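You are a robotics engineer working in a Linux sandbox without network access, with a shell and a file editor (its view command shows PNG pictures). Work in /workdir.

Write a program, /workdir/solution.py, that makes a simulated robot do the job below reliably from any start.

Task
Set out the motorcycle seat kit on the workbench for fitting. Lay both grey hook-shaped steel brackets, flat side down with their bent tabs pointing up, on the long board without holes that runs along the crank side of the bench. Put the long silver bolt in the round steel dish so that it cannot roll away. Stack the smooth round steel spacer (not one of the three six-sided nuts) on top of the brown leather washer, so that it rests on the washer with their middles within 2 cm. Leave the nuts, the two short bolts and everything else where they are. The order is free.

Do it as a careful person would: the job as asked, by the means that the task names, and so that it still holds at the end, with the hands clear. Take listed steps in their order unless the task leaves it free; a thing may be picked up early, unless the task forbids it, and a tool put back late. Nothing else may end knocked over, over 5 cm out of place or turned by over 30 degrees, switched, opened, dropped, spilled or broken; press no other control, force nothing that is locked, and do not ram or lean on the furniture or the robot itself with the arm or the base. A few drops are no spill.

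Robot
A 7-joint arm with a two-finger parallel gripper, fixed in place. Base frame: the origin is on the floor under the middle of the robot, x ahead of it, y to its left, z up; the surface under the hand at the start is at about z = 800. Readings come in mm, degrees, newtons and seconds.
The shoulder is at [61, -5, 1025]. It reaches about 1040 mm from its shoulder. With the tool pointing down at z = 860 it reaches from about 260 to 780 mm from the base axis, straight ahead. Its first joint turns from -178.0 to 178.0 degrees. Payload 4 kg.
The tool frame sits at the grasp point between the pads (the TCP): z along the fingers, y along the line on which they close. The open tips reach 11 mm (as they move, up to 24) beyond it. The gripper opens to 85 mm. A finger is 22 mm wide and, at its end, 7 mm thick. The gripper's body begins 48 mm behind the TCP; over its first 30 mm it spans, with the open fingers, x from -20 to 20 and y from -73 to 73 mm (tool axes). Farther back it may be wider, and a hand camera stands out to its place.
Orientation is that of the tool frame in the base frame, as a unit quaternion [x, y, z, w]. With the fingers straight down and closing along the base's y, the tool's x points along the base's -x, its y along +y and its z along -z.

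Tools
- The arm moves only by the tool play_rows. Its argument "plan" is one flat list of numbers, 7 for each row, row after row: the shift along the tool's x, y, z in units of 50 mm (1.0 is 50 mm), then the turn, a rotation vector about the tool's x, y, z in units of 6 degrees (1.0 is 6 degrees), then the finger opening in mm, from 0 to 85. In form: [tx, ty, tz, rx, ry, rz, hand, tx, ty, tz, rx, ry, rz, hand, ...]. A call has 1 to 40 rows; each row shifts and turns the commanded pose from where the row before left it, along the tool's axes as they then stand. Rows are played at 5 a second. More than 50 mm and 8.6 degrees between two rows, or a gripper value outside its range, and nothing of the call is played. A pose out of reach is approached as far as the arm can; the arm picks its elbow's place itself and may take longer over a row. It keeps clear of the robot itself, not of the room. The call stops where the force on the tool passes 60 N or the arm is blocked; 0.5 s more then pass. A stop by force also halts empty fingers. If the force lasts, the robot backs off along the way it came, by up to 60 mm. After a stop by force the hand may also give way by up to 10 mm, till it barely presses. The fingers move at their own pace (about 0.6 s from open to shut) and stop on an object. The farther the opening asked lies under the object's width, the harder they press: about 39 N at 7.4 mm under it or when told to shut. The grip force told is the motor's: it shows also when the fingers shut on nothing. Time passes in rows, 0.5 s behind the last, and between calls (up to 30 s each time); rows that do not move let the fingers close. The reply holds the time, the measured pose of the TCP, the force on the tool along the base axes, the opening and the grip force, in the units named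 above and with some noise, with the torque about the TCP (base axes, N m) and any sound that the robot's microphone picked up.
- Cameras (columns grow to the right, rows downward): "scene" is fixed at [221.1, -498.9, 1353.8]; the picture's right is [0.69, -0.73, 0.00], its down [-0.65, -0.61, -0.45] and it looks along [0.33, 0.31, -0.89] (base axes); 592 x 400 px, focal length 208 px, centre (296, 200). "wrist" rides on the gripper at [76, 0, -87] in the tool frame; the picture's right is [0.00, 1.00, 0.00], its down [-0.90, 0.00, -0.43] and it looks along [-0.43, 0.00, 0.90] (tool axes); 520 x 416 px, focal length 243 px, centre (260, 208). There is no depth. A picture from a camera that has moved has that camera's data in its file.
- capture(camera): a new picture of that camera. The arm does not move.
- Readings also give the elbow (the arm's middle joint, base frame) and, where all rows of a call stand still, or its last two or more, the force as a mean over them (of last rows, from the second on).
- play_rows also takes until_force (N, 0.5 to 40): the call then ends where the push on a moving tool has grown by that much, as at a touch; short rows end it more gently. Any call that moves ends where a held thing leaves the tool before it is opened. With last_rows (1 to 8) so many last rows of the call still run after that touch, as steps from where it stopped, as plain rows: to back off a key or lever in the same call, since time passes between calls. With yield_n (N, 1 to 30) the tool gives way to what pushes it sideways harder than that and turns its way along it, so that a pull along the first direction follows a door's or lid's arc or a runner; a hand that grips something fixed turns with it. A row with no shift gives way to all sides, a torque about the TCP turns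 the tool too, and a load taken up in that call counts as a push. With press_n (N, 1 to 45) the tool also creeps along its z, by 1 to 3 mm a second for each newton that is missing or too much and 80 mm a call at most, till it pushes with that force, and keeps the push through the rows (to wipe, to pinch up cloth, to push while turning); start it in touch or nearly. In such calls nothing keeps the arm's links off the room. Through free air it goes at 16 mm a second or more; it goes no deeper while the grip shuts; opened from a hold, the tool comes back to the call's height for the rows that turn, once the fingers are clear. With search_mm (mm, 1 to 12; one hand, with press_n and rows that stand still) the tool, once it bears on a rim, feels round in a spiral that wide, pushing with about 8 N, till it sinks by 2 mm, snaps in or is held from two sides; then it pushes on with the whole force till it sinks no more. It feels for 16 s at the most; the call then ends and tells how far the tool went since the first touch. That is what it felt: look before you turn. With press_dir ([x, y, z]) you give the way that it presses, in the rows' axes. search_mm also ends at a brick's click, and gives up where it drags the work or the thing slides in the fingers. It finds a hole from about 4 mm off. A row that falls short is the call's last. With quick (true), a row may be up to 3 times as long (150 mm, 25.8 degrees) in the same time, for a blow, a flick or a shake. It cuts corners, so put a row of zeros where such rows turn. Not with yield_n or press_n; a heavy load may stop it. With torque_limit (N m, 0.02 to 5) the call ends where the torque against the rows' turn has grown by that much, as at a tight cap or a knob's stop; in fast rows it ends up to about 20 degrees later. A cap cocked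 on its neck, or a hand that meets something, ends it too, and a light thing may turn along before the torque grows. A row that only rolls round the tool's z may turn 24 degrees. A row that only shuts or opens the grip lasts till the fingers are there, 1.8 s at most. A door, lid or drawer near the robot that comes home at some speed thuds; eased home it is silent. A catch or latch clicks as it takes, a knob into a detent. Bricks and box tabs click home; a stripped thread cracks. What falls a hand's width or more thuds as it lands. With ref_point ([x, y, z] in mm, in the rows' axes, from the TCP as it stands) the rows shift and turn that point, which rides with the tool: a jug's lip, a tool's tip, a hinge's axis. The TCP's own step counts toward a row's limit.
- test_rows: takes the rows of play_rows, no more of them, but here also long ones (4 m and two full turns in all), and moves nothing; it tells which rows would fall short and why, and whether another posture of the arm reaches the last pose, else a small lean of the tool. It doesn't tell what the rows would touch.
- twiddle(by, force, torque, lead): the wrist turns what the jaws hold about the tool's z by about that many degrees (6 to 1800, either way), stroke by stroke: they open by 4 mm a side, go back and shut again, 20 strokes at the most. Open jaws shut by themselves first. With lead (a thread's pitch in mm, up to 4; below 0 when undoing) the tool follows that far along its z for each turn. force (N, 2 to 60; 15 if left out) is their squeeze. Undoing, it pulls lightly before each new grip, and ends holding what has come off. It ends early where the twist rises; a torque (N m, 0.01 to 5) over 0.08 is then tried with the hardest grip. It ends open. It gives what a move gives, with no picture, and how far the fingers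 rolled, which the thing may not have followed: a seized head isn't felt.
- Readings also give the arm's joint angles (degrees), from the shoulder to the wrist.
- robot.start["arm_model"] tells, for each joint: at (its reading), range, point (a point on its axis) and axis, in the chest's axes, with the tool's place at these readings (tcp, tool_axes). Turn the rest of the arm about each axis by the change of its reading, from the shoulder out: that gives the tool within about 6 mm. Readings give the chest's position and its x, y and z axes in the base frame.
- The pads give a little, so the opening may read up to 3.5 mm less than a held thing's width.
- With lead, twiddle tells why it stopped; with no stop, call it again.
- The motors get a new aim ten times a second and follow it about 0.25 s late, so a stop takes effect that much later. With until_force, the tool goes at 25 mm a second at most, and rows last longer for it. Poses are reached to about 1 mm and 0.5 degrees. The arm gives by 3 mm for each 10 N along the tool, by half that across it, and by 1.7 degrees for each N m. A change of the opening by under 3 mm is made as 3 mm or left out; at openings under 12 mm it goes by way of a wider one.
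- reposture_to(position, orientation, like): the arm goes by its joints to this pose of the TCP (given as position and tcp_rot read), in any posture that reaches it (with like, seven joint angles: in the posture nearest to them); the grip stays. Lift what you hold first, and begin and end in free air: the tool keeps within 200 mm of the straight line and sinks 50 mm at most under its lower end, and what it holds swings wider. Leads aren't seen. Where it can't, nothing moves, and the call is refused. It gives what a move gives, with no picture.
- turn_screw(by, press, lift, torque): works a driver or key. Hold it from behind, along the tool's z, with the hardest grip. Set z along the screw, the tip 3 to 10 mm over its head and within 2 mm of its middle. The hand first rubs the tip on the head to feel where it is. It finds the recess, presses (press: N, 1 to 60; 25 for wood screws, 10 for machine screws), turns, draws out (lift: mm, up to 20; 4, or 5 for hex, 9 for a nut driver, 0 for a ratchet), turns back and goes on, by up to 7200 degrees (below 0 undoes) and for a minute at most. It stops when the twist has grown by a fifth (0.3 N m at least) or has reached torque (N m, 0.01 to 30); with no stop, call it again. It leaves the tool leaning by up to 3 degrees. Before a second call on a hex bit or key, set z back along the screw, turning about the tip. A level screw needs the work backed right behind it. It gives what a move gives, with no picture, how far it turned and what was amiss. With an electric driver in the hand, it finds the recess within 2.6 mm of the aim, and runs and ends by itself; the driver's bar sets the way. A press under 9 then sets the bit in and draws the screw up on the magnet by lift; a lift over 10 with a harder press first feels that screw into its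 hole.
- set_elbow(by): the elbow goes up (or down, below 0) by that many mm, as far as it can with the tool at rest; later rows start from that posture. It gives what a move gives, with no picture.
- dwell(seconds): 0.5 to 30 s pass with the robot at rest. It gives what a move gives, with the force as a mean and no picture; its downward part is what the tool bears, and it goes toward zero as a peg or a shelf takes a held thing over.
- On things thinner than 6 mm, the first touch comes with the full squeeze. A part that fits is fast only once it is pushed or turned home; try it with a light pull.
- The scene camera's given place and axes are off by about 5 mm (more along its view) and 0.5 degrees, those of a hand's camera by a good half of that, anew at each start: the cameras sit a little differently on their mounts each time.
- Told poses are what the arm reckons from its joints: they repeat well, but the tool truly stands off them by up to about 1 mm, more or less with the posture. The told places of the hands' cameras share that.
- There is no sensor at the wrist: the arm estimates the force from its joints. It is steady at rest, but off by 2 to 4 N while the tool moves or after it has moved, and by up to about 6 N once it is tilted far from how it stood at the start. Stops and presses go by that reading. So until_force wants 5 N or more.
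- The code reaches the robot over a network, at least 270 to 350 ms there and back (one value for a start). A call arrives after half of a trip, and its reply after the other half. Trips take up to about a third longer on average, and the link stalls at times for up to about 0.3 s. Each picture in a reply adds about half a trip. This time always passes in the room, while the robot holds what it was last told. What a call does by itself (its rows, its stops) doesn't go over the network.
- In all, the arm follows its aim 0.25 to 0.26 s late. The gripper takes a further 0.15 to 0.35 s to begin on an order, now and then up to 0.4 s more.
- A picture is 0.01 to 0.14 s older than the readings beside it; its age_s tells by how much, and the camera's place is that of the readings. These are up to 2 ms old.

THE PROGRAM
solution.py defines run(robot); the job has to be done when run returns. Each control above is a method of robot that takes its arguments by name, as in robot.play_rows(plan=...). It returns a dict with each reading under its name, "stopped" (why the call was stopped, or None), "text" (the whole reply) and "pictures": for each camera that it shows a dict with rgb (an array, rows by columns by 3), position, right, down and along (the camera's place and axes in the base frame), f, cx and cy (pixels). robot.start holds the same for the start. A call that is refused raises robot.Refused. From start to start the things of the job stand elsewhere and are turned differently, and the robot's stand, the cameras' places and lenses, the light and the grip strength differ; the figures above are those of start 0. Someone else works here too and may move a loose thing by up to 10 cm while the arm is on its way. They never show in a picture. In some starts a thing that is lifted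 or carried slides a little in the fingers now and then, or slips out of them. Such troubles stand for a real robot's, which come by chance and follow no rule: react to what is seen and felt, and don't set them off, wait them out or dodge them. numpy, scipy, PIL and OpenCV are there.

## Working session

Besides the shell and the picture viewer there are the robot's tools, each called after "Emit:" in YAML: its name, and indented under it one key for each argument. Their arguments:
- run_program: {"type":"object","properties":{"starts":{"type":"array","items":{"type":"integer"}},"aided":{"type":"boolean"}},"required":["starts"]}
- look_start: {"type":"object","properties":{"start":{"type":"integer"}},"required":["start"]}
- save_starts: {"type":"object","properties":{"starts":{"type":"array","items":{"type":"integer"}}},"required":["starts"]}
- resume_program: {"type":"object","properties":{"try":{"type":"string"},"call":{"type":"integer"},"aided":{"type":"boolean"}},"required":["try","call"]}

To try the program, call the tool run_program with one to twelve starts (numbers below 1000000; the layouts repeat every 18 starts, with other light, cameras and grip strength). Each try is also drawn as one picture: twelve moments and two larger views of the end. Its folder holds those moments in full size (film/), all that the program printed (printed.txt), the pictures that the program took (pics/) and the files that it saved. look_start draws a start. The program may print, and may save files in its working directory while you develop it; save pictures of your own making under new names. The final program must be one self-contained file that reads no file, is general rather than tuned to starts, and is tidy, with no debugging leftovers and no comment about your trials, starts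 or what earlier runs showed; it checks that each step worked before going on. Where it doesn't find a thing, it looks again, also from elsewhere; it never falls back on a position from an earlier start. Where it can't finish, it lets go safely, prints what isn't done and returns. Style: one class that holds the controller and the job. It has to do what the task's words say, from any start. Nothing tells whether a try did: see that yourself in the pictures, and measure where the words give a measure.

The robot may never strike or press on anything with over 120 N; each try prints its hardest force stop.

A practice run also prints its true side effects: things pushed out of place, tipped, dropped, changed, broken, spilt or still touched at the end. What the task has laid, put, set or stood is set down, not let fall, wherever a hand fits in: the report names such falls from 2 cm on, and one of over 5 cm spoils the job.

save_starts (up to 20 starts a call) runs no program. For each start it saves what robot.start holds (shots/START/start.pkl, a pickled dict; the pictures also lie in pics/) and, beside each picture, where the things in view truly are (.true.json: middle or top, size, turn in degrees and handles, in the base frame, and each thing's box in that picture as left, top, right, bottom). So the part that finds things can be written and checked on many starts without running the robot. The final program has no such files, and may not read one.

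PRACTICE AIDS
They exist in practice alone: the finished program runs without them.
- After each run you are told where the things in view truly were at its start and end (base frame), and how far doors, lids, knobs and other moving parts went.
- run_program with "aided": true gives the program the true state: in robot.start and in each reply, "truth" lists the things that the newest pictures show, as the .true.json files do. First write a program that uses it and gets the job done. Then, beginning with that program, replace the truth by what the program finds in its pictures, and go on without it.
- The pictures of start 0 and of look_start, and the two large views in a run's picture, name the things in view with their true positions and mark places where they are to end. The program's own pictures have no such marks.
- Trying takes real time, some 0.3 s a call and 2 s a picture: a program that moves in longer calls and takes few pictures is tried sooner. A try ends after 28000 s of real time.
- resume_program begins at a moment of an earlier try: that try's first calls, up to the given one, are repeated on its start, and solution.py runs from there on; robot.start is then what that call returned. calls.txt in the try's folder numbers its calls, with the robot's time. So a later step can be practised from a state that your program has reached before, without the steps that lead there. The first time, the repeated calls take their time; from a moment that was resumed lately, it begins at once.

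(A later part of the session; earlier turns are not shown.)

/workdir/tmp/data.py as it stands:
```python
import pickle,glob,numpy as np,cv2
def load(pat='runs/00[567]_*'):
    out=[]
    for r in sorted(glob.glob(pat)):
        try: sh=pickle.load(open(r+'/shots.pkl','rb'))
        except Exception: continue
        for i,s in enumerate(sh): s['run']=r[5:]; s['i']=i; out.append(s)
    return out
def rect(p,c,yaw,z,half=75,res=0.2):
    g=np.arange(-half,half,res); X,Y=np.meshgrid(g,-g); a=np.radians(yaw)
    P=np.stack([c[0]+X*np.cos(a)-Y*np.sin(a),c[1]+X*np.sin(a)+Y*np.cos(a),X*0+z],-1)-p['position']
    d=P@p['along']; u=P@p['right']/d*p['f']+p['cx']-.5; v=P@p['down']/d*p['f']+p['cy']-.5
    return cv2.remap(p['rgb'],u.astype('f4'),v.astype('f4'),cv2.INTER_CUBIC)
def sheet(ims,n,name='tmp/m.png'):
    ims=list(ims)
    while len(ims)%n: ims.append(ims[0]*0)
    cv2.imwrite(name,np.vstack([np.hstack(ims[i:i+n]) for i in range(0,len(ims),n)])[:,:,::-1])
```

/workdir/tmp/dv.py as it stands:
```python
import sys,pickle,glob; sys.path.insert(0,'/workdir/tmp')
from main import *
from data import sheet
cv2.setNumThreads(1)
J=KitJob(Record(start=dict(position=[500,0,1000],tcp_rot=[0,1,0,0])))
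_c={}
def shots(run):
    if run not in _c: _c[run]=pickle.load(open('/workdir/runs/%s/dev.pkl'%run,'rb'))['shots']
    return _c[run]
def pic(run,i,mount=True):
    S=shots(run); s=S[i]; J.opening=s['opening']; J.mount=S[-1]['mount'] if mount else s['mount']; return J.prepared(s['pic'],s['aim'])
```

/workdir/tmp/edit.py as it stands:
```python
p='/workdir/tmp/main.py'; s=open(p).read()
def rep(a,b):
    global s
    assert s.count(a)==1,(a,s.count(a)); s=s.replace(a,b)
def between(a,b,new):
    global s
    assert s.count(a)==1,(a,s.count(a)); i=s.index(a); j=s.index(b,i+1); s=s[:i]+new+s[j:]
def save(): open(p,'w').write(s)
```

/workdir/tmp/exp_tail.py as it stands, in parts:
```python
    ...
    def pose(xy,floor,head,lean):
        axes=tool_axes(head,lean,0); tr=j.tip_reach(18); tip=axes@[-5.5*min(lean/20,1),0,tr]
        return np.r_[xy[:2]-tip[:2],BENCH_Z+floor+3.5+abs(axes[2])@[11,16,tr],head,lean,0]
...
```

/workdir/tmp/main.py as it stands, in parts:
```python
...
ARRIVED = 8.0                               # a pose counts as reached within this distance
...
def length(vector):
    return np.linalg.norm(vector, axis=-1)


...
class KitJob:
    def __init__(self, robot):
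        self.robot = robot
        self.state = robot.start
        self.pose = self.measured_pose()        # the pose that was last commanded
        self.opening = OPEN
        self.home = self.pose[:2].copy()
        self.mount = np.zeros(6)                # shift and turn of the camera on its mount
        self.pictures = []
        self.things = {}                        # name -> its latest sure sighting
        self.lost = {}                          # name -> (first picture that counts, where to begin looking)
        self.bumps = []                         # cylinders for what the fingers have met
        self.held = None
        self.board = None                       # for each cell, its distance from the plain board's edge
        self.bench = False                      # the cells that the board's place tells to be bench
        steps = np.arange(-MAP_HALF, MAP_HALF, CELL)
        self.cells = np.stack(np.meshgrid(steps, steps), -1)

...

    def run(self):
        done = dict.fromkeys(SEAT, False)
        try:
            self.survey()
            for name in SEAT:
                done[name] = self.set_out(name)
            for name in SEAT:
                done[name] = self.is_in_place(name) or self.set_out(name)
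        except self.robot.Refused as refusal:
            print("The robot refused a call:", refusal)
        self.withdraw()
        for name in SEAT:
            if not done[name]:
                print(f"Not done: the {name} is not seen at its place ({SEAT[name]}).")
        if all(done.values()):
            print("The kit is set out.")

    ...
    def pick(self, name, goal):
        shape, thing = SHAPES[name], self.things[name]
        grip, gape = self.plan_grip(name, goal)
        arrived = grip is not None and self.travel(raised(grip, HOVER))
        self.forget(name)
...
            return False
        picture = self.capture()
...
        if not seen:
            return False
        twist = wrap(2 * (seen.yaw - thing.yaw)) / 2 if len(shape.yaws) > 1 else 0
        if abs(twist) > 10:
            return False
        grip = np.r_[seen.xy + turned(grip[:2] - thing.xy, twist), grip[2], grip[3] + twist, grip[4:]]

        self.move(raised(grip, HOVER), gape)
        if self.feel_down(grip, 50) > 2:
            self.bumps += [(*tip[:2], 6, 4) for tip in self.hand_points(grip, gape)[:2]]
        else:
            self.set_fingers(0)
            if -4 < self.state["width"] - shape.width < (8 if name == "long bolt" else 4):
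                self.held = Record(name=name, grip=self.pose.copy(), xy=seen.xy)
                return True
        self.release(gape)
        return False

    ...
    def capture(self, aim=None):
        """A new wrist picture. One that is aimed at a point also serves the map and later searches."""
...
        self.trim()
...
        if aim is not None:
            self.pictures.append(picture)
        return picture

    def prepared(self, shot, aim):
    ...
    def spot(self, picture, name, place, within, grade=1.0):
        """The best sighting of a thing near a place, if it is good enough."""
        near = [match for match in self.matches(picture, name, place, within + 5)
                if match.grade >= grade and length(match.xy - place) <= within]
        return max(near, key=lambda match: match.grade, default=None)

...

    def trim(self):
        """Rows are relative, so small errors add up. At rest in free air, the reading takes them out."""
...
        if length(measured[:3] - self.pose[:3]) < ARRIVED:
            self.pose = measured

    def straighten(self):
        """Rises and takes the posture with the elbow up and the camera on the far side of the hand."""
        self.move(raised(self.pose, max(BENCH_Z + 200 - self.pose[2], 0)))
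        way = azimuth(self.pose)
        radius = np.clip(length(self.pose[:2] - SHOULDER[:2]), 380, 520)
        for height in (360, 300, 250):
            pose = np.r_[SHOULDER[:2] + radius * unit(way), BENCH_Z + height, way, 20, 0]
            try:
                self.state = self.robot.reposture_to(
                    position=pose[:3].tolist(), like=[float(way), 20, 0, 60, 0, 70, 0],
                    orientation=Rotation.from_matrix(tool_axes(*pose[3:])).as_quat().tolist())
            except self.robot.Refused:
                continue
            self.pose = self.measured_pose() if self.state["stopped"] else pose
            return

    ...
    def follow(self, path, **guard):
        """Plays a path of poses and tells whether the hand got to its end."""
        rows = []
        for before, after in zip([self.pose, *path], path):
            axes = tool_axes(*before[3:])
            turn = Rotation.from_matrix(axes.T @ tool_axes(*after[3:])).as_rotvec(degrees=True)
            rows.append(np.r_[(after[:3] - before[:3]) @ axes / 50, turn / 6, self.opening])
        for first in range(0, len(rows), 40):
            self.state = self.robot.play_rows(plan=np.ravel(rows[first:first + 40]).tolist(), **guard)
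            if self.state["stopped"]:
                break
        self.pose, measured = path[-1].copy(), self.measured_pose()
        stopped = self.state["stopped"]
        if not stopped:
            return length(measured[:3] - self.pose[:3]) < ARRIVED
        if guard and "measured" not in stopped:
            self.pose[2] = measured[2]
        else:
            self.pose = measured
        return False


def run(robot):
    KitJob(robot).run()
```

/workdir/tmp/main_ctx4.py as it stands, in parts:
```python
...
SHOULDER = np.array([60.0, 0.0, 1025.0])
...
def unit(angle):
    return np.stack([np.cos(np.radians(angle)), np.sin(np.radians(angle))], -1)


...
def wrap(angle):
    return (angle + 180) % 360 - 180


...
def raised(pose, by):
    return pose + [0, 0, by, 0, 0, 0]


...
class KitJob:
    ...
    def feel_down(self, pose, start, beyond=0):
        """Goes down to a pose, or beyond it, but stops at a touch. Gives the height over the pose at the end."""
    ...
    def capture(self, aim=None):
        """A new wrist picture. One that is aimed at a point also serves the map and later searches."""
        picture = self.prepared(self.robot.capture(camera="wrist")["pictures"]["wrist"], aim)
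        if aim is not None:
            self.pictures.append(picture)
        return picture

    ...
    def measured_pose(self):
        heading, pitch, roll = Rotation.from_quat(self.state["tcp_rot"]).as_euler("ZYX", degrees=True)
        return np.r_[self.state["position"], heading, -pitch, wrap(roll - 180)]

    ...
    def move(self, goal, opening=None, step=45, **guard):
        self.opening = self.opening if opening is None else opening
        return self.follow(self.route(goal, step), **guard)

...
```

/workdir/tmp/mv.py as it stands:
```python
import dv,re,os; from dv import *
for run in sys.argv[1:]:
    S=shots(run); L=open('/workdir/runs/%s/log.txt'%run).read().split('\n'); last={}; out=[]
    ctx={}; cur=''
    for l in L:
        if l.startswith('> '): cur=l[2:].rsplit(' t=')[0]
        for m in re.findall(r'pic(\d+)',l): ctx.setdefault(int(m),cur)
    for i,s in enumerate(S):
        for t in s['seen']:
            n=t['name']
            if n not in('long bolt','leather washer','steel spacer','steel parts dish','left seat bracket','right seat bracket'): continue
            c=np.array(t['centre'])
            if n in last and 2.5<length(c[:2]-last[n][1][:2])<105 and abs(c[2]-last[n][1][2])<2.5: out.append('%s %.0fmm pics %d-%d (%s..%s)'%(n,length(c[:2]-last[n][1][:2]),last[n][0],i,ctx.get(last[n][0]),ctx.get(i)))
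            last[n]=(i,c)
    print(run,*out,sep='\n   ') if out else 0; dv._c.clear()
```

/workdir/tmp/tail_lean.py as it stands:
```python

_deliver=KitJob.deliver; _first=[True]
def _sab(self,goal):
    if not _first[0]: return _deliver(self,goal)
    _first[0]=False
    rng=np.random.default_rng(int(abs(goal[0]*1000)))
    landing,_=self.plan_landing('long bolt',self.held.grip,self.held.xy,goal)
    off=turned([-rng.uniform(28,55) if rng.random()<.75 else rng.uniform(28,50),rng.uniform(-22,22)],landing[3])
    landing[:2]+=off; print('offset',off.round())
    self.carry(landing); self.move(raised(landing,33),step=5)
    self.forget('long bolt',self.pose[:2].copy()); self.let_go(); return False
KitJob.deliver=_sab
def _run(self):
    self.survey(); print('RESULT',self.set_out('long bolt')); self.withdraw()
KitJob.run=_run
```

Emit:
run_program:
  starts: [48,63,38,51,58,61]
  aided: true

```text
start 48: the program ran to its end; ended at 11 s after 4 calls; force stops 0; side effects: none; picture: runs/024_start48/film.png
truly, at the start (base frame, mm): right seat bracket middle [697.0, -203.0, 816.0], turned -138.0 degrees; bench front strip top [310.0, 346.0, 800.0], turned -90.0 degrees; left seat bracket middle [681.0, 87.0, 816.0], turned -90.0 degrees; long bolt middle [734.0, 87.0, 806.0], turned 12.0 degrees; steel parts dish middle [896.0, -122.0, 821.0], turned 97.0 degrees; leather washer middle [774.0, 9.0, 803.0], turned 107.0 degrees; vice jaw middle [576.0, 83.0, 789.0], slid to 0.0 (shut -2.0, open 65.0); left vice crank middle [253.0, 399.0, 739.0], turned to 0.0 degrees (shut -144.0, open 4680.0)
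truly, at the end (base frame, mm): right seat bracket middle [697.0, -203.0, 816.0], turned -138.0 degrees; bench front strip top [310.0, 346.0, 800.0], turned -90.0 degrees; left seat bracket middle [681.0, 87.0, 816.0], turned -90.0 degrees; long bolt middle [734.0, 87.0, 806.0], turned 12.0 degrees; steel parts dish middle [896.0, -122.0, 821.0], turned 97.0 degrees; steel spacer middle [737.0, -80.0, 805.0], turned 135.0 degrees; leather washer middle [774.0, 9.0, 803.0], turned 107.0 degrees; vice jaw middle [576.0, 83.0, 789.0], slid to 0.0 (shut -2.0, open 65.0)
truly, parts that move: vice jaw slides from -2 (shut) to 65 (open) mm: 0 at the start, 0 to 0 on the way, 0 at the end; left vice crank turns from -144 (shut) to 4680 (open) degrees: 0 at the start, 0 to 0 on the way, 0 at the end
Traceback (most recent call last):
  File "solution.py", line 995, in run
    try: j.run()
         ~~~~~^^
  File "solution.py", line 1013, in _run
    self.survey(); print('RESULT',self.set_out('long bolt')); self.withdraw()
    ~~~~~~~~~~~^^
  File "solution.py", line 205, in survey
    self.look(self.home, OVERVIEW)
    ~~~~~~~~~^^^^^^^^^^^^^^^^^^^^^
  File "solution.py", line 971, in w
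    try: r=fn(self,*a,**k)
           ~~^^^^^^^^^^^^^
  File "solution.py", line 634, in look
    return self.capture(aim)
           ~~~~~~~~~~~~^^^^^
  File "solution.py", line 639, in capture
    self.trim()
    ~~~~~~~~~^^
  File "solution.py", line 882, in trim
    measured = self.measured_pose()
  File "solution.py", line 877, in measured_pose
    heading, pitch, roll = Rotation.from_quat(self.state["tcp_rot"]).as_euler("ZYX", degrees=True)
                                              ~~~~~~~~~~^^^^^^^^^^^
KeyError: 'tcp_rot'

pics 0 cpu 0

start 63: the program ran to its end; ended at 12 s after 4 calls; force stops 0; side effects: none; picture: runs/024_start63/film.png
truly, at the start (base frame, mm): right seat bracket middle [728.0, -104.0, 816.0], turned 69.0 degrees; bench front strip top [310.0, 346.0, 800.0], turned -90.0 degrees; left seat bracket middle [681.0, 87.0, 816.0], turned -90.0 degrees; long bolt middle [734.0, 86.0, 806.0], turned 12.0 degrees; steel parts dish middle [891.0, -126.0, 821.0], turned 6.0 degrees; steel spacer middle [828.0, -256.0, 805.0], turned 121.0 degrees; leather washer middle [887.0, 157.0, 803.0], turned 39.0 degrees; vice jaw middle [576.0, 83.0, 789.0], slid to 0.0 (shut -2.0, open 65.0)
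truly, at the end (base frame, mm): right seat bracket middle [728.0, -104.0, 816.0], turned 69.0 degrees; bench front strip top [310.0, 346.0, 800.0], turned -90.0 degrees; left seat bracket middle [681.0, 87.0, 816.0], turned -90.0 degrees; long bolt middle [734.0, 86.0, 806.0], turned 12.0 degrees; steel parts dish middle [891.0, -126.0, 821.0], turned 6.0 degrees; steel spacer middle [828.0, -256.0, 805.0], turned 121.0 degrees; vice jaw middle [576.0, 83.0, 789.0], slid to 0.0 (shut -2.0, open 65.0)
truly, parts that move: vice jaw slides from -2 (shut) to 65 (open) mm: 0 at the start, 0 to 0 on the way, 0 at the end
Traceback (most recent call last):
  File "solution.py", line 995, in run
    try: j.run()
         ~~~~~^^
  File "solution.py", line 1013, in _run
    self.survey(); print('RESULT',self.set_out('long bolt')); self.withdraw()
    ~~~~~~~~~~~^^
  File "solution.py", line 205, in survey
    self.look(self.home, OVERVIEW)
    ~~~~~~~~~^^^^^^^^^^^^^^^^^^^^^
  File "solution.py", line 971, in w
    try: r=fn(self,*a,**k)
           ~~^^^^^^^^^^^^^
  File "solution.py", line 634, in look
    return self.capture(aim)
           ~~~~~~~~~~~~^^^^^
  File "solution.py", line 639, in capture
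    self.trim()
    ~~~~~~~~~^^
  File "solution.py", line 882, in trim
    measured = self.measured_pose()
  File "solution.py", line 877, in measured_pose
    heading, pitch, roll = Rotation.from_quat(self.state["tcp_rot"]).as_euler("ZYX", degrees=True)
                                              ~~~~~~~~~~^^^^^^^^^^^
KeyError: 'tcp_rot'

pics 0 cpu 0

start 38: the program ran to its end; ended at 9 s after 4 calls; force stops 0; side effects: none; picture: runs/024_start38/film.png
truly, at the start (base frame, mm): right seat bracket middle [490.0, -469.0, 816.0], turned -180.0 degrees; bench front strip top [897.0, -60.0, 800.0], turned 180.0 degrees; left seat bracket middle [637.0, -431.0, 816.0], turned 180.0 degrees; long bolt middle [637.0, -484.0, 806.0], turned -78.0 degrees; steel parts dish middle [354.0, -630.0, 821.0], turned 95.0 degrees; steel spacer middle [390.0, -440.0, 805.0], turned 72.0 degrees; leather washer middle [605.0, -601.0, 803.0], turned -133.0 degrees
truly, at the end (base frame, mm): right seat bracket middle [490.0, -469.0, 816.0], turned -180.0 degrees; bench front strip top [897.0, -60.0, 800.0], turned 180.0 degrees; left seat bracket middle [637.0, -431.0, 816.0], turned 180.0 degrees; long bolt middle [637.0, -484.0, 806.0], turned -78.0 degrees; steel parts dish middle [354.0, -630.0, 821.0], turned 95.0 degrees; steel spacer middle [390.0, -440.0, 805.0], turned 72.0 degrees; leather washer middle [605.0, -601.0, 803.0], turned -133.0 degrees
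Traceback (most recent call last):
  File "solution.py", line 995, in run
    try: j.run()
         ~~~~~^^
  File "solution.py", line 1013, in _run
    self.survey(); print('RESULT',self.set_out('long bolt')); self.withdraw()
    ~~~~~~~~~~~^^
  File "solution.py", line 205, in survey
    self.look(self.home, OVERVIEW)
    ~~~~~~~~~^^^^^^^^^^^^^^^^^^^^^
  File "solution.py", line 971, in w
    try: r=fn(self,*a,**k)
           ~~^^^^^^^^^^^^^
  File "solution.py", line 634, in look
    return self.capture(aim)
           ~~~~~~~~~~~~^^^^^
  File "solution.py", line 639, in capture
    self.trim()
    ~~~~~~~~~^^
  File "solution.py", line 882, in trim
    measured = self.measured_pose()
  File "solution.py", line 877, in measured_pose
    heading, pitch, roll = Rotation.from_quat(self.state["tcp_rot"]).as_euler("ZYX", degrees=True)
                                              ~~~~~~~~~~^^^^^^^^^^^
KeyError: 'tcp_rot'

pics 0 cpu 0

start 51: the program ran to its end; ended at 10 s after 4 calls; force stops 0; side effects: none; picture: runs/024_start51/film.png
truly, at the start (base frame, mm): right seat bracket middle [440.0, -319.0, 816.0], turned -180.0 degrees; bench front strip top [846.0, 90.0, 800.0], turned -180.0 degrees; left seat bracket middle [587.0, -281.0, 816.0], turned 180.0 degrees; long bolt middle [587.0, -334.0, 806.0], turned -78.0 degrees; steel parts dish middle [369.0, -484.0, 821.0], turned 13.0 degrees; steel spacer middle [327.0, -355.0, 805.0], turned -54.0 degrees; leather washer middle [617.0, -468.0, 803.0], turned 178.0 degrees; bench dog middle [288.0, -609.0, 796.0], turned -177.0 degrees
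truly, at the end (base frame, mm): right seat bracket middle [440.0, -319.0, 816.0], turned -180.0 degrees; bench front strip top [846.0, 90.0, 800.0], turned -180.0 degrees; left seat bracket middle [587.0, -281.0, 816.0], turned 180.0 degrees; long bolt middle [587.0, -334.0, 806.0], turned -78.0 degrees; steel parts dish middle [369.0, -484.0, 821.0], turned 13.0 degrees; steel spacer middle [327.0, -355.0, 805.0], turned -54.0 degrees; leather washer middle [617.0, -468.0, 803.0], turned 178.0 degrees
Traceback (most recent call last):
  File "solution.py", line 995, in run
    try: j.run()
         ~~~~~^^
  File "solution.py", line 1013, in _run
    self.survey(); print('RESULT',self.set_out('long bolt')); self.withdraw()
    ~~~~~~~~~~~^^
  File "solution.py", line 205, in survey
    self.look(self.home, OVERVIEW)
    ~~~~~~~~~^^^^^^^^^^^^^^^^^^^^^
  File "solution.py", line 971, in w
    try: r=fn(self,*a,**k)
           ~~^^^^^^^^^^^^^
  File "solution.py", line 634, in look
    return self.capture(aim)
           ~~~~~~~~~~~~^^^^^
  File "solution.py", line 639, in capture
    self.trim()
    ~~~~~~~~~^^
  File "solution.py", line 882, in trim
    measured = self.measured_pose()
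  File "solution.py", line 877, in measured_pose
    heading, pitch, roll = Rotation.from_quat(self.state["tcp_rot"]).as_euler("ZYX", degrees=True)
                                              ~~~~~~~~~~^^^^^^^^^^^
KeyError: 'tcp_rot'

pics 0 cpu 0

start 58: the program ran to its end; ended at 11 s after 4 calls; force stops 0; side effects: none; picture: runs/024_start58/film.png
truly, at the start (base frame, mm): right seat bracket middle [705.0, -48.0, 816.0], turned -9.0 degrees; bench front strip top [310.0, 346.0, 800.0], turned -90.0 degrees; left seat bracket middle [681.0, 87.0, 816.0], turned -90.0 degrees; long bolt middle [734.0, 86.0, 806.0], turned 12.0 degrees; steel parts dish middle [877.0, -157.0, 821.0], turned 105.0 degrees; steel spacer middle [711.0, -214.0, 805.0], turned 124.0 degrees; right vice crank middle [253.0, -232.0, 739.0], turned to 0.0 degrees (shut -144.0, open 4680.0)
truly, at the end (base frame, mm): right seat bracket middle [705.0, -48.0, 816.0], turned -9.0 degrees; bench front strip top [310.0, 346.0, 800.0], turned -90.0 degrees; left seat bracket middle [681.0, 87.0, 816.0], turned -90.0 degrees; long bolt middle [734.0, 86.0, 806.0], turned 12.0 degrees; steel parts dish middle [877.0, -157.0, 821.0], turned 105.0 degrees; steel spacer middle [711.0, -214.0, 805.0], turned 124.0 degrees; right vice crank middle [253.0, -232.0, 739.0], turned to 0.0 degrees (shut -144.0, open 4680.0)
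truly, parts that move: right vice crank turns from -144 (shut) to 4680 (open) degrees: 0 at the start, 0 to 0 on the way, 0 at the end
Traceback (most recent call last):
  File "solution.py", line 995, in run
    try: j.run()
         ~~~~~^^
  File "solution.py", line 1013, in _run
    self.survey(); print('RESULT',self.set_out('long bolt')); self.withdraw()
    ~~~~~~~~~~~^^
  File "solution.py", line 205, in survey
    self.look(self.home, OVERVIEW)
    ~~~~~~~~~^^^^^^^^^^^^^^^^^^^^^
  File "solution.py", line 971, in w
    try: r=fn(self,*a,**k)
           ~~^^^^^^^^^^^^^
  File "solution.py", line 634, in look
    return self.capture(aim)
           ~~~~~~~~~~~~^^^^^
  File "solution.py", line 639, in capture
    self.trim()
    ~~~~~~~~~^^
  File "solution.py", line 882, in trim
    measured = self.measured_pose()
  File "solution.py", line 877, in measured_pose
    heading, pitch, roll = Rotation.from_quat(self.state["tcp_rot"]).as_euler("ZYX", degrees=True)
                                              ~~~~~~~~~~^^^^^^^^^^^
KeyError: 'tcp_rot'

pics 0 cpu 0

start 61: the program ran to its end; ended at 11 s after 4 calls; force stops 0; side effects: none; picture: runs/024_start61/film.png
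truly, at the start (base frame, mm): right seat bracket middle [426.0, -440.0, 816.0], turned 100.0 degrees; bench front strip top [896.0, -60.0, 800.0], turned -180.0 degrees; left seat bracket middle [637.0, -431.0, 816.0], turned 180.0 degrees; long bolt middle [637.0, -484.0, 806.0], turned -78.0 degrees; steel parts dish middle [400.0, -640.0, 821.0], turned -180.0 degrees; steel spacer middle [358.0, -542.0, 805.0], turned -50.0 degrees; leather washer middle [669.0, -503.0, 803.0], turned 180.0 degrees; right vice crank middle [318.0, -3.0, 739.0], turned to -0.0 degrees (shut -144.0, open 4680.0); vice jaw middle [633.0, -326.0, 789.0], slid to -0.0 (shut -2.0, open 65.0)
truly, at the end (base frame, mm): right seat bracket middle [426.0, -440.0, 816.0], turned 100.0 degrees; bench front strip top [896.0, -60.0, 800.0], turned -180.0 degrees; left seat bracket middle [637.0, -431.0, 816.0], turned 180.0 degrees; long bolt middle [637.0, -484.0, 806.0], turned -78.0 degrees; steel parts dish middle [400.0, -640.0, 821.0], turned -180.0 degrees; steel spacer middle [358.0, -542.0, 805.0], turned -50.0 degrees; leather washer middle [669.0, -503.0, 803.0], turned 180.0 degrees; right vice crank middle [318.0, -3.0, 739.0], turned to -0.0 degrees (shut -144.0, open 4680.0)
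truly, parts that move: right vice crank turns from -144 (shut) to 4680 (open) degrees: -0 at the start, -0 to -0 on the way, -0 at the end; vice jaw slides from -2 (shut) to 65 (open) mm: -0 at the start, -0 to -0 on the way, -0 at the end
Traceback (most recent call last):
  File "solution.py", line 995, in run
    try: j.run()
         ~~~~~^^
  File "solution.py", line 1013, in _run
    self.survey(); print('RESULT',self.set_out('long bolt')); self.withdraw()
    ~~~~~~~~~~~^^
  File "solution.py", line 205, in survey
    self.look(self.home, OVERVIEW)
    ~~~~~~~~~^^^^^^^^^^^^^^^^^^^^^
  File "solution.py", line 971, in w
    try: r=fn(self,*a,**k)
           ~~^^^^^^^^^^^^^
  File "solution.py", line 634, in look
    return self.capture(aim)
           ~~~~~~~~~~~~^^^^^
  File "solution.py", line 639, in capture
    self.trim()
    ~~~~~~~~~^^
  File "solution.py", line 882, in trim
    measured = self.measured_pose()
  File "solution.py", line 877, in measured_pose
    heading, pitch, roll = Rotation.from_quat(self.state["tcp_rot"]).as_euler("ZYX", degrees=True)
                                              ~~~~~~~~~~^^^^^^^^^^^
KeyError: 'tcp_rot'

pics 0 cpu 0
```

```bash
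cd /workdir/tmp && cat > e2.py <<'E'
from edit import *
rep('''        self.state = self.robot.capture(camera="wrist")
        self.trim()
        picture = self.prepared(self.state["pictures"]["wrist"], aim)
''','''        picture = self.prepared(self.robot.capture(camera="wrist")["pictures"]["wrist"], aim)
''')
between('    def trim(self):','    def straighten(self):','')
rep('''        """Plays a path of poses and tells whether the hand got to its end."""
''','''        """Plays a path of poses and tells whether the hand got to its end.

        Rows are relative and their small errors would add up, so a free move ends with the pose as it is read.
        """
''')
between('''        stopped = self.state["stopped"]
        if not stopped:''','\n\ndef run(','''        stopped = self.state["stopped"]
        arrived = not stopped and length(measured[:3] - self.pose[:3]) < ARRIVED
        if stopped and guard and "measured" not in stopped:
            self.pose[2] = measured[2]
        elif stopped or (arrived and not guard):
            self.pose = measured
        return arrived
''')
rep("# the pose that was last commanded","# the pose from which the next rows start")
rep('''        if not arrived:
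            return False
        picture = self.capture()
        seen = thing if thing.floor else self.spot(picture, name, thing.xy, 12, 0.7)
''','''        seen = arrived and (thing if thing.floor else self.spot(self.capture(), name, thing.xy, 12, 0.7))
''')
save()
E
python3 e2.py; tail -32 main.py; cd /workdir && cat tmp/main.py tmp/tail.py tmp/tail_lean.py > solution.py && python3 -m py_compile solution.py && echo ok
```

```text
        travel = length([np.radians(change[0]) * max(start[1], end[1]), change[1], change[2]])
        turn = length([change[0] + change[3], change[4], change[5]])
        count = int(np.ceil(max(travel / step, turn / 7.5, 1)))
        way, radius, z, roll, lean, side = np.linspace(start, end, count + 1)[1:].T
        return np.c_[SHOULDER[:2] + radius[:, None] * unit(way), z, way + roll, lean, side]

    def follow(self, path, **guard):
        """Plays a path of poses and tells whether the hand got to its end.

        Rows are relative and their small errors would add up, so a free move ends with the pose as it is read.
        """
        rows = []
        for before, after in zip([self.pose, *path], path):
            axes = tool_axes(*before[3:])
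            turn = Rotation.from_matrix(axes.T @ tool_axes(*after[3:])).as_rotvec(degrees=True)
            rows.append(np.r_[(after[:3] - before[:3]) @ axes / 50, turn / 6, self.opening])
        for first in range(0, len(rows), 40):
            self.state = self.robot.play_rows(plan=np.ravel(rows[first:first + 40]).tolist(), **guard)
            if self.state["stopped"]:
                break
        self.pose, measured = path[-1].copy(), self.measured_pose()
        stopped = self.state["stopped"]
        arrived = not stopped and length(measured[:3] - self.pose[:3]) < ARRIVED
        if stopped and guard and "measured" not in stopped:
            self.pose[2] = measured[2]
        elif stopped or (arrived and not guard):
            self.pose = measured
        return arrived


def run(robot):
    KitJob(robot).run()
ok
```

Emit:
run_program:
  starts: [48]
  aided: true

```text
start 48: the program ran to its end; ended at 703 s after 367 calls; force stops 0; side effects: none; picture: runs/025_start48/film.png
truly, at the start (base frame, mm): right seat bracket middle [697.0, -203.0, 816.0], turned -138.0 degrees; bench front strip top [310.0, 346.0, 800.0], turned -90.0 degrees; left seat bracket middle [681.0, 87.0, 816.0], turned -90.0 degrees; long bolt middle [734.0, 87.0, 806.0], turned 12.0 degrees; steel parts dish middle [896.0, -122.0, 821.0], turned 97.0 degrees; leather washer middle [774.0, 9.0, 803.0], turned 107.0 degrees; vice jaw middle [576.0, 83.0, 789.0], slid to 0.0 (shut -2.0, open 65.0); left vice crank middle [253.0, 399.0, 739.0], turned to 0.0 degrees (shut -144.0, open 4680.0)
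truly, at the end (base frame, mm): right seat bracket middle [741.0, -125.0, 816.0], turned 154.0 degrees; left seat bracket middle [681.0, 87.0, 816.0], turned -90.0 degrees; long bolt middle [860.0, -121.0, 834.0], turned 87.0 degrees; steel parts dish middle [896.0, -122.0, 821.0], turned 97.0 degrees; steel spacer middle [713.0, 15.0, 809.0], turned -118.0 degrees; leather washer middle [774.0, 9.0, 803.0], turned 107.0 degrees; bench dog middle [1009.0, -212.0, 796.0], turned -87.0 degrees; bench dog middle [1011.0, -1.0, 796.0], turned -89.0 degrees; zip bag middle [786.0, 88.0, 800.0], its own corners [[650.0, 144.0, 801.0], [674.0, -7.0, 801.0], [918.0, 31.0, 801.0], [895.0, 182.0, 801.0]], 100% lying open; short bolt middle [822.0, 121.0, 806.0], turned -59.0 degrees; short bolt middle [819.0, 141.0, 806.0], turned -60.0 degrees; bench dog middle [1009.0, 177.0, 796.0], turned -92.0 degrees; vice jaw middle [576.0, 83.0, 789.0], slid to 0.0 (shut -2.0, open 65.0)
truly, parts that move: vice jaw slides from -2 (shut) to 65 (open) mm: 0 at the start, 0 to 0 on the way, 0 at the end; left vice crank turns from -144 (shut) to 4680 (open) degrees: 0 at the start, 0 to 0 on the way, 0 at the end; right vice crank turns from -144 (shut) to 4680 (open) degrees: 0 at the start, 0 to 0 on the way, 0 at the end
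offset [-44.  23.]
RESULT False
pics 84 cpu 43
```

```bash
cd /workdir && sed -n '/calibrate/,$p' runs/025_start48/log.txt | cut -c1-150
```

```text
. calibrate = None [0.9, -0.8, -1.5, 0.1, 0.0, 0.2]
> set_out long bolt t=246
 . goal_for long bolt = [892.4, -120.5] 
 > pick long bolt [892.4, -120.5] t=246
  . plan_grip long bolt [892.4, -120.5] = ([728.6, 94.7, 829.1, 280.7, 30.0, 0.0],23.0) 
  . spot pic52 long bolt [730.0, 87.5] 12 0.7 = <[733.0, 86.3] y101 g1.62 s1.00> 
  . feel_down [731.6, 93.5, 829.1, 281.3, 30.0, 0.0] 50 = 0.0 off [-0.7, 0.1, -0.8, 0.5, -0.2, -0.5]
 < pick long bolt [892.4, -120.5] = True 
 > is_in_place long bolt t=277
  > locate dish t=277
   . look [892.4, -120.5] 232.0 0 = pic53 
  < locate dish = True <[893.7, -121.8] y2 g1.90 s0.82>
  . bolt_in_dish pic53 [893.7, -121.8] = <[858.3, -123.1] y174 leans=True 3.2 3.3> 
 < is_in_place long bolt = False 
 . goal_for long bolt = [893.7, -121.8] 
 > pick long bolt [893.7, -121.8] t=278
  . plan_grip long bolt [893.7, -121.8] = ([851.0, -122.3, 842.1, 354.0, 30.0, 0.0],23.0) 
  . feel_down [851.0, -122.3, 842.1, 354.0, 30.0, 0.0] 50 = 0.0 off [1.4, -0.1, -0.4, 0.1, 0.3, -0.1]
 < pick long bolt [893.7, -121.8] = True 
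 > deliver [893.7, -121.8] t=289
  . spot pic54 dish [893.7, -121.8] 12 0.7 = <[893.4, -121.5] y1 g1.39 s0.57> 
  . feel_down [887.5, -120.3, 854.5, -8.3, 30.3, -0.1] 20 = -10.0 off [-1.6, -0.1, -2.6, 0.1, 0.0, 0.3]
  . spot pic55 dish [893.4, -121.5] 12 0.7 = <[893.4, -122.0] y1 g1.38 s0.56> 
  . feel_down [887.5, -120.7, 854.5, -8.3, 30.3, -0.1] 20 = -10.0 off [-0.2, -0.1, -0.6, 0.0, 0.0, 0.3]
  . spot pic56 dish [893.4, -122.0] 12 0.7 = <[892.9, -122.2] y3 g1.90 s0.83> 
  . feel_down [887.0, -121.0, 854.5, -8.3, 30.3, -0.1] 20 = -10.0 off [0.2, 0.3, -0.3, -0.4, 0.2, 0.3]
  . spot pic57 dish [892.9, -122.2] 12 0.7 = <[893.5, -121.9] y-0 g1.40 s0.57> 
  . feel_down [887.6, -120.7, 854.5, -8.3, 30.3, -0.1] 20 = -10.0 off [-0.3, -0.6, -0.3, 0.4, -0.3, -0.3]
  . spot pic58 dish [893.5, -121.9] 12 0.7 = <[893.3, -121.6] y0 g1.38 s0.56> 
  . feel_down [887.4, -120.4, 854.5, -8.3, 30.3, -0.1] 20 = -10.0 off [-2.2, 0.0, -3.1, 0.2, -0.5, -0.3]
  > put_back t=350
   . feel_down [852.3, -122.2, 842.5, -5.9, 30.3, -0.1] 20 = 0.0 off [0.1, 0.1, 0.0, -0.1, 0.1, -0.1]
  < put_back = None 
 < deliver [893.7, -121.8] = False 
 > is_in_place long bolt t=362
  > locate dish t=362
   . look [893.3, -121.6] 232.0 0 = pic59 
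  < locate dish = True <[893.8, -122.0] y2 g1.92 s0.81>
  . bolt_in_dish pic59 [893.8, -122.0] = <[860.3, -122.7] y171 leans=True 3.0 4.1> 
 < is_in_place long bolt = False 
 . goal_for long bolt = [893.8, -122.0] 
 > pick long bolt [893.8, -122.0] t=364
  . plan_grip long bolt [893.8, -122.0] = ([853.0, -121.6, 842.1, 351.0, 30.0, 0.0],23.0) 
  . feel_down [853.0, -121.6, 842.1, 351.0, 30.0, 0.0] 50 = 0.0 off [0.7, 0.2, -0.1, -0.1, -0.1, -0.1]
 < pick long bolt [893.8, -122.0] = True 
 > deliver [893.8, -122.0] t=374
  . spot pic60 dish [893.8, -122.0] 12 0.7 = <[893.5, -121.5] y-0 g1.39 s0.57> 
  . feel_down [886.9, -120.2, 854.9, -8.3, 29.9, -0.1] 20 = -10.0 off [0.4, 0.1, -1.9, 0.1, -0.3, 0.2]
  . spot pic61 dish [893.5, -121.5] 12 0.7 = <[893.7, -122.0] y-1 g1.40 s0.57> 
  . feel_down [887.1, -120.6, 854.9, -8.3, 29.9, -0.1] 20 = -10.0 off [-0.1, -0.5, -1.8, -0.4, 0.0, -0.0]
  . spot pic62 dish [893.7, -122.0] 12 0.7 = <[892.9, -122.0] y0 g1.88 s0.83> 
  . feel_down [886.3, -120.7, 854.9, -8.3, 29.9, -0.1] 20 = -10.0 off [-0.2, -0.1, -1.9, 0.2, -0.1, -0.0]
  . spot pic63 dish [892.9, -122.0] 12 0.7 = <[893.9, -121.7] y0 g1.41 s0.57> 
  . feel_down [887.3, -120.4, 854.9, -8.3, 29.9, -0.1] 20 = -10.0 off [1.1, -0.1, -1.1, -0.1, 0.2, 0.4]
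  . spot pic64 dish [893.9, -121.7] 12 0.7 = <[893.5, -121.8] y3 g1.41 s0.57> 
  . feel_down [886.9, -120.4, 854.9, -8.3, 29.9, -0.1] 20 = -10.0 off [0.9, 0.0, -0.1, -0.3, 0.1, 0.2]
  > put_back t=434
   . feel_down [853.2, -122.0, 842.9, -9.1, 29.9, 0.2] 20 = 0.0 off [0.5, -0.8, 0.4, 0.0, 0.0, -0.1]
  < put_back = None 
 < deliver [893.8, -122.0] = False 
 > is_in_place long bolt t=446
  > locate dish t=446
   . look [893.5, -121.8] 232.0 0 = pic65 
  < locate dish = True <[893.5, -121.7] y2 g1.90 s0.81>
  . bolt_in_dish pic65 [893.5, -121.7] = <[902.6, -131.9] y168 leans=True 3.4 4.1> 
 < is_in_place long bolt = False 
 . goal_for long bolt = [893.5, -121.7] 
 > pick long bolt [893.5, -121.7] t=447
  . plan_grip long bolt [893.5, -121.7] = ([895.4, -130.3, 842.1, 348.0, 30.0, 0.0],23.0) 
  . feel_down [895.4, -130.3, 842.1, 348.0, 30.0, 0.0] 50 = 0.0 off [-0.6, 0.3, -3.0, -0.1, -0.2, 0.0]
 < pick long bolt [893.5, -121.7] = True 
 > deliver [893.5, -121.7] t=458
  . spot pic66 dish [893.5, -121.7] 12 0.7 = <[893.0, -121.9] y4 g1.42 s0.57> 
  . feel_down [885.1, -120.4, 852.3, -8.3, 29.8, 0.0] 20 = -10.0 off [0.7, 1.1, 0.7, -0.2, 0.1, -0.1]
  . spot pic67 dish [893.0, -121.9] 12 0.7 = <[893.4, -121.8] y0 g1.43 s0.57> 
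  . feel_down [885.5, -120.4, 852.3, -8.3, 29.8, 0.0] 20 = -10.0 off [1.5, 0.3, 0.0, -0.3, -0.3, 0.1]
  . spot pic68 dish [893.4, -121.8] 12 0.7 = <[892.6, -121.9] y1 g1.93 s0.80> 
  . feel_down [884.7, -120.5, 852.3, -8.3, 29.8, 0.0] 20 = -10.0 off [0.9, -0.3, 0.2, -0.4, -0.3, -0.1]
  . spot pic69 dish [892.6, -121.9] 12 0.7 = <[893.1, -121.9] y-0 g1.42 s0.57> 
  . feel_down [885.2, -120.5, 852.3, -8.3, 29.8, 0.0] 20 = -10.0 off [0.8, 0.7, 0.3, 0.2, -0.2, -0.1]
  . spot pic70 dish [893.1, -121.9] 12 0.7 = <[893.7, -121.8] y1 g1.43 s0.58> 
  . feel_down [885.8, -120.4, 852.3, -8.3, 29.8, 0.0] 20 = -10.0 off [0.1, 0.4, 0.1, -0.2, 0.1, 0.4]
  > put_back t=517
   . feel_down [895.1, -129.4, 840.3, -12.4, 29.5, 0.0] 20 = 0.0 off [0.7, -0.1, 0.2, 0.0, 0.0, 0.0]
  < put_back = None 
 < deliver [893.5, -121.7] = False 
 > is_in_place long bolt t=529
  > locate dish t=529
   . look [893.7, -121.8] 232.0 0 = pic71 
  < locate dish = True <[893.0, -121.5] y3 g1.86 s0.81>
  . bolt_in_dish pic71 [893.0, -121.5] = <[901.3, -133.0] y165 leans=True 3.6 3.9> 
 < is_in_place long bolt = False 
 . goal_for long bolt = [893.0, -121.5] 
 > pick long bolt [893.0, -121.5] t=530
  . plan_grip long bolt [893.0, -121.5] = ([894.2, -131.1, 842.1, 345.0, 30.0, 0.0],23.0) 
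  . feel_down [894.2, -131.1, 842.1, 345.0, 30.0, 0.0] 50 = 0.0 off [-0.1, 0.4, -0.5, 0.1, 0.0, 0.2]
 < pick long bolt [893.0, -121.5] = True 
 > deliver [893.0, -121.5] t=541
  . spot pic72 dish [893.0, -121.5] 12 0.7 = <[893.5, -121.8] y1 g1.41 s0.57> 
  . feel_down [886.1, -120.3, 854.9, -8.3, 30.0, 0.2] 20 = -10.0 off [-0.3, -0.5, 0.1, -0.5, 0.3, 0.2]
  . spot pic73 dish [893.5, -121.8] 12 0.7 = <[893.3, -122.0] y0 g1.41 s0.57> 
  . feel_down [885.9, -120.5, 854.9, -8.3, 30.0, 0.2] 20 = -10.0 off [-0.3, 0.1, -0.7, 0.2, -0.2, -0.1]
  . spot pic74 dish [893.3, -122.0] 12 0.7 = <[892.7, -122.0] y1 g1.94 s0.81> 
  . feel_down [885.3, -120.5, 854.9, -8.3, 30.0, 0.2] 20 = -10.0 off [-0.3, 0.7, -1.0, -0.5, 0.0, 0.5]
  . spot pic75 dish [892.7, -122.0] 12 0.7 = <[893.4, -121.8] y2 g1.44 s0.58> 
  . feel_down [886.0, -120.3, 854.9, -8.3, 30.0, 0.2] 20 = -10.0 off [-0.9, 0.9, -0.6, -0.2, 0.1, -0.1]
  . spot pic76 dish [893.4, -121.8] 12 0.7 = <[893.5, -121.8] y-0 g1.42 s0.57> 
  . feel_down [886.1, -120.3, 854.9, -8.3, 30.0, 0.2] 20 = -10.0 off [-0.6, 0.8, -1.3, 0.2, 0.1, -0.0]
  > put_back t=602
   . feel_down [894.6, -130.9, 842.9, -15.2, 29.9, 0.5] 20 = 0.0 off [0.5, 1.0, 0.6, 0.0, 0.0, -0.1]
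  < put_back = None 
 < deliver [893.0, -121.5] = False 
 > is_in_place long bolt t=614
  > locate dish t=614
   . look [893.5, -121.8] 232.0 0 = pic77 
  < locate dish = True <[893.0, -122.0] y3 g1.89 s0.82>
  . bolt_in_dish pic77 [893.0, -122.0] = <[901.6, -132.6] y165 leans=True 3.3 4.2> 
 < is_in_place long bolt = False 
 . goal_for long bolt = [893.0, -122.0] 
 > pick long bolt [893.0, -122.0] t=615
  . plan_grip long bolt [893.0, -122.0] = ([894.5, -130.7, 842.1, 345.0, 30.0, 0.0],23.0) 
  . feel_down [894.5, -130.7, 842.1, 345.0, 30.0, 0.0] 50 = 0.0 off [-0.1, 0.1, -0.4, 0.0, -0.1, -0.0]
 < pick long bolt [893.0, -122.0] = True 
 > deliver [893.0, -122.0] t=626
  . spot pic78 dish [893.0, -122.0] 12 0.7 = <[893.6, -122.1] y2 g1.41 s0.58> 
  . feel_down [886.2, -120.9, 854.8, -8.3, 29.9, -0.0] 20 = -10.0 off [1.1, 0.6, -0.1, -0.0, -0.1, -0.2]
  . spot pic79 dish [893.6, -122.1] 12 0.7 = <[893.6, -121.8] y1 g1.39 s0.57> 
  . feel_down [886.3, -120.7, 854.8, -8.3, 29.9, -0.0] 20 = -10.0 off [0.5, 0.9, 0.1, -0.0, 0.1, -0.2]
  . spot pic80 dish [893.6, -121.8] 12 0.7 = <[892.8, -122.5] y1 g1.93 s0.82> 
  . feel_down [885.4, -121.4, 854.8, -8.3, 29.9, -0.0] 20 = -10.0 off [0.7, 0.2, 0.6, 0.3, -0.2, -0.3]
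  . spot pic81 dish [892.8, -122.5] 12 0.7 = <[893.5, -121.8] y0 g1.41 s0.57> 
  . feel_down [886.2, -120.7, 854.8, -8.4, 29.9, -0.0] 20 = -10.0 off [1.1, 0.3, -0.2, 0.1, 0.1, -0.1]
  . spot pic82 dish [893.5, -121.8] 12 0.7 = <[893.5, -121.9] y-1 g1.42 s0.57> 
  . feel_down [886.1, -120.7, 854.8, -8.3, 29.9, -0.0] 20 = -10.0 off [0.4, 0.0, 0.1, 0.0, 0.2, -0.1]
  > put_back t=686
   . feel_down [893.7, -130.8, 842.8, -14.9, 30.1, -0.5] 20 = 0.0 off [-0.3, 0.8, 0.0, 0.0, 0.0, 0.0]
  < put_back = None 
 < deliver [893.0, -122.0] = False 
 > is_in_place long bolt t=698
  > locate dish t=698
   . look [893.5, -121.9] 232.0 0 = pic83 
  < locate dish = True <[893.6, -121.8] y2 g1.92 s0.80>
  . bolt_in_dish pic83 [893.6, -121.8] = <[901.9, -133.3] y165 leans=True 3.3 4.9> 
 < is_in_place long bolt = False 
< set_out long bolt = False 
```

```bash
cd /workdir && sed -n '1,/calibrate/p' runs/025_start48/log.txt | cut -c1-110 | awk 'NR<26 || /locate/'; python3 tmp/mv.py 025_start48 | cut -c1-200 | head -12
```

```text
. straighten = None 
. look [393.9, 236.0] 470.0 = pic0 
. look [670.0, -160.0] 470.0 = pic1 
. look [300.0, 700.0] 470.0 = pic2 
. look [730.0, 400.0] 470.0 = pic3 
. look [320.0, -220.0] 470.0 = pic4 
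. look [200.0, 300.0] 470.0 = pic5 
. find_board = True 
. find_board = True 
> locate dish t=34
 . look [891.5, -119.0] 232.0 0 = pic6 
< locate dish = True <[892.4, -120.5] y2 g1.87 s0.82>
> locate narrow bracket t=42
 . look [680.8, 89.7] 194.0 0 = pic7 
< locate narrow bracket = True <[680.3, 88.7] y271 g1.52 s1.00>
> locate wide bracket t=55
 . look [693.6, -200.9] 194.0 0 = pic8 
< locate wide bracket = True <[696.4, -203.0] y221 g1.56 s1.00>
> locate long bolt t=58
< locate long bolt = True <[730.0, 87.5] y101 g1.16 s1.00>
> locate washer t=58
 . look [769.3, 11.7] 195.0 0 = pic9 
< locate washer = True <[771.5, 9.7] y3 g1.66 s1.00>
> locate spacer t=74
 . look [732.3, -76.9] 201.0 0 = pic10 
< locate spacer = False None
025_start48
   right seat bracket 90mm pics 8-9 (locate wide bracket..locate washer)
```

```bash
cd /workdir/tmp && cat > d4.py <<'E'
from dv import *
run='025_start48'; S=shots(run)
last=None
for i,s in enumerate(S[:53]):
    t=[t for t in s['seen'] if t['name']=='steel spacer']
    if t and (t[0]['centre'],t[0].get('tilt'))!=last: print(i,t[0]); last=(t[0]['centre'],t[0].get('tilt'))
cv2.imwrite('m.png',np.hstack([S[i]['pic']['rgb'] for i in (8,9,10)])[...,::-1])
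E
python3 d4.py
```

```text
0 {'name': 'steel spacer', 'centre': [737.0, -80.0, 805.0], 'size': [18.0, 18.0, 11.0], 'yaw': 135.0, 'tilt': 0, 'foot_top_z': [800.0, 811.0]}
9 {'name': 'steel spacer', 'centre': [713.0, 15.0, 809.0], 'size': [18.0, 18.0, 11.0], 'yaw': -118.0, 'tilt': 90, 'foot_top_z': [797.0, 821.0]}
```

View /workdir/tmp/m.png

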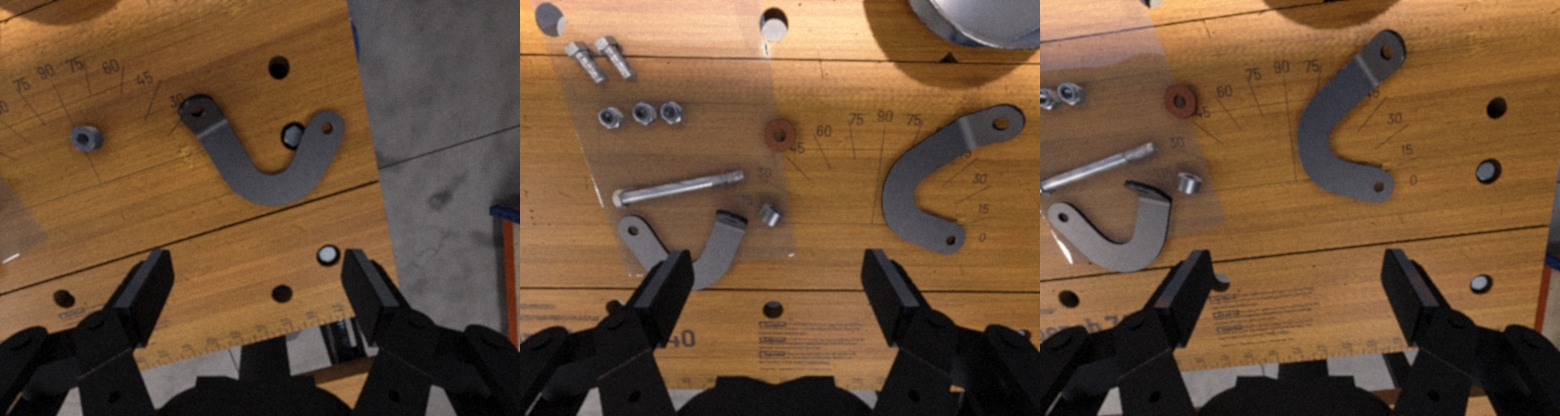

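```bash
cd /workdir && python3 tmp/mv.py 017_start48 | cut -c1-200; sed -n 17,24p runs/025_start48/calls.txt; python3 - <<'E'
import sys; sys.path.insert(0,'tmp')
from dv import *
for run in ('025_start48','017_start48'):
    S=shots(run); last={}
    for i,s in enumerate(S[:30]):
        if run[1]=='2' and i in(8,9): print(i,s['pose'].round(1))
        for t in s['seen']:
            if t['name'] in('steel spacer','right seat bracket') and last.get(t['name'])!=t['centre']: print(run,i,t['name'],t['centre'],t['yaw'],t.get('tilt')); last[t['name']]=t['centre']
E
python3 tmp/mv.py $(ls runs | grep -E '^(016|017|023)_') | grep -v '(pick\|\.\.is_in\|deliver' | cut -c1-120 | grep -B1 mm | grep -v '^--' | head -40
```

```text
17 55.3 s play_rows
18 55.6 s capture
19 58.5 s play_rows
20 58.9 s capture
21 73.8 s play_rows
22 74.1 s capture
23 78.6 s play_rows
24 78.9 s capture
025_start48 0 right seat bracket [697.0, -203.0, 816.0] -138.0 0
025_start48 0 steel spacer [737.0, -80.0, 805.0] 135.0 0
8 [ 6.380e+02 -1.832e+02  8.957e+02 -1.730e+01  1.010e+01  3.000e-01]
9 [ 7.088e+02  9.600e+00  8.943e+02  1.100e+00  9.500e+00 -2.000e-01]
025_start48 9 right seat bracket [741.0, -125.0, 816.0] 154.0 0
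025_start48 9 steel spacer [713.0, 15.0, 809.0] -118.0 90
017_start48 0 right seat bracket [697.0, -203.0, 816.0] -138.0 0
017_start48 0 steel spacer [737.0, -80.0, 805.0] 135.0 0
017_start48 16 right seat bracket [321.0, -179.0, 816.0] 176.0 0
017_start48 21 steel spacer [727.0, 10.0, 831.0] 139.0 0
017_start48 22 steel spacer [774.0, 10.0, 810.0] 139.0 1
016_start40
   leather washer 3mm pics 31-32 (set_out spacer..set_out spacer)
016_start41
   left seat bracket 10mm pics 32-33 (set_out narrow bracket..set_out narrow bracket)
   long bolt 21mm pics 38-39 (set_out long bolt..set_out long bolt)
016_start45
   steel parts dish 92mm pics 10-11 (locate washer..locate spacer)
017_start49
   long bolt 6mm pics 13-14 (set_out narrow bracket..set_out narrow bracket)
017_start51
   long bolt 26mm pics 13-14 (set_out narrow bracket..set_out narrow bracket)
017_start52
   left seat bracket 4mm pics 15-16 (set_out narrow bracket..set_out narrow bracket)
017_start55
   left seat bracket 50mm pics 12-13 (set_out narrow bracket..set_out narrow bracket)
017_start56
   leather washer 4mm pics 20-21 (set_out spacer..set_out spacer)
017_start57
   long bolt 6mm pics 14-15 (set_out narrow bracket..set_out narrow bracket)
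017_start58
   long bolt 25mm pics 19-20 (set_out narrow bracket..set_out narrow bracket)
017_start59
   left seat bracket 42mm pics 12-13 (set_out narrow bracket..set_out narrow bracket)
023_start58
   right seat bracket 3mm pics 35-36 (set_out wide bracket..set_out wide bracket)
023_start62
   right seat bracket 92mm pics 8-9 (locate wide bracket..locate washer)
023_start64
   long bolt 4mm pics 18-19 (set_out long bolt..set_out long bolt)
023_start73
   left seat bracket 5mm pics 12-13 (set_out narrow bracket..set_out narrow bracket)
   long bolt 4mm pics 12-13 (set_out narrow bracket..set_out narrow bracket)
```

```bash
cd /workdir && cat tmp/main_ctx4.py > solution.py && cat >> solution.py <<'E'

def run(robot):
    j=KitJob(robot); j.straighten(); rng=np.random.default_rng(1)
    def off(): m=j.measured_pose(); return np.r_[m[:3]-j.pose[:3],wrap(m[3:]-j.pose[3:])]
    def rep(tag):
        a=off(); j.move(j.pose); b=off(); j.move(j.pose); c=off(); print(tag,a[:3].round(1),b[:3].round(1),c.round(1))
    rep('start')
    for k in range(6):
        az=rng.uniform(-40,40); r=rng.uniform(400,740); lean=0 if r<600 else 25
        p=np.r_[SHOULDER[:2]+r*unit(az),950,az+rng.uniform(-70,70),lean,0]
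        j.move(p); rep('far ')
        j.move(raised(p,-20),step=20); rep('down')
        j.feel_down(raised(p,-70),50); rep('feel')
        j.move(raised(p,0),step=20)
E
```

```text
(no output)
```

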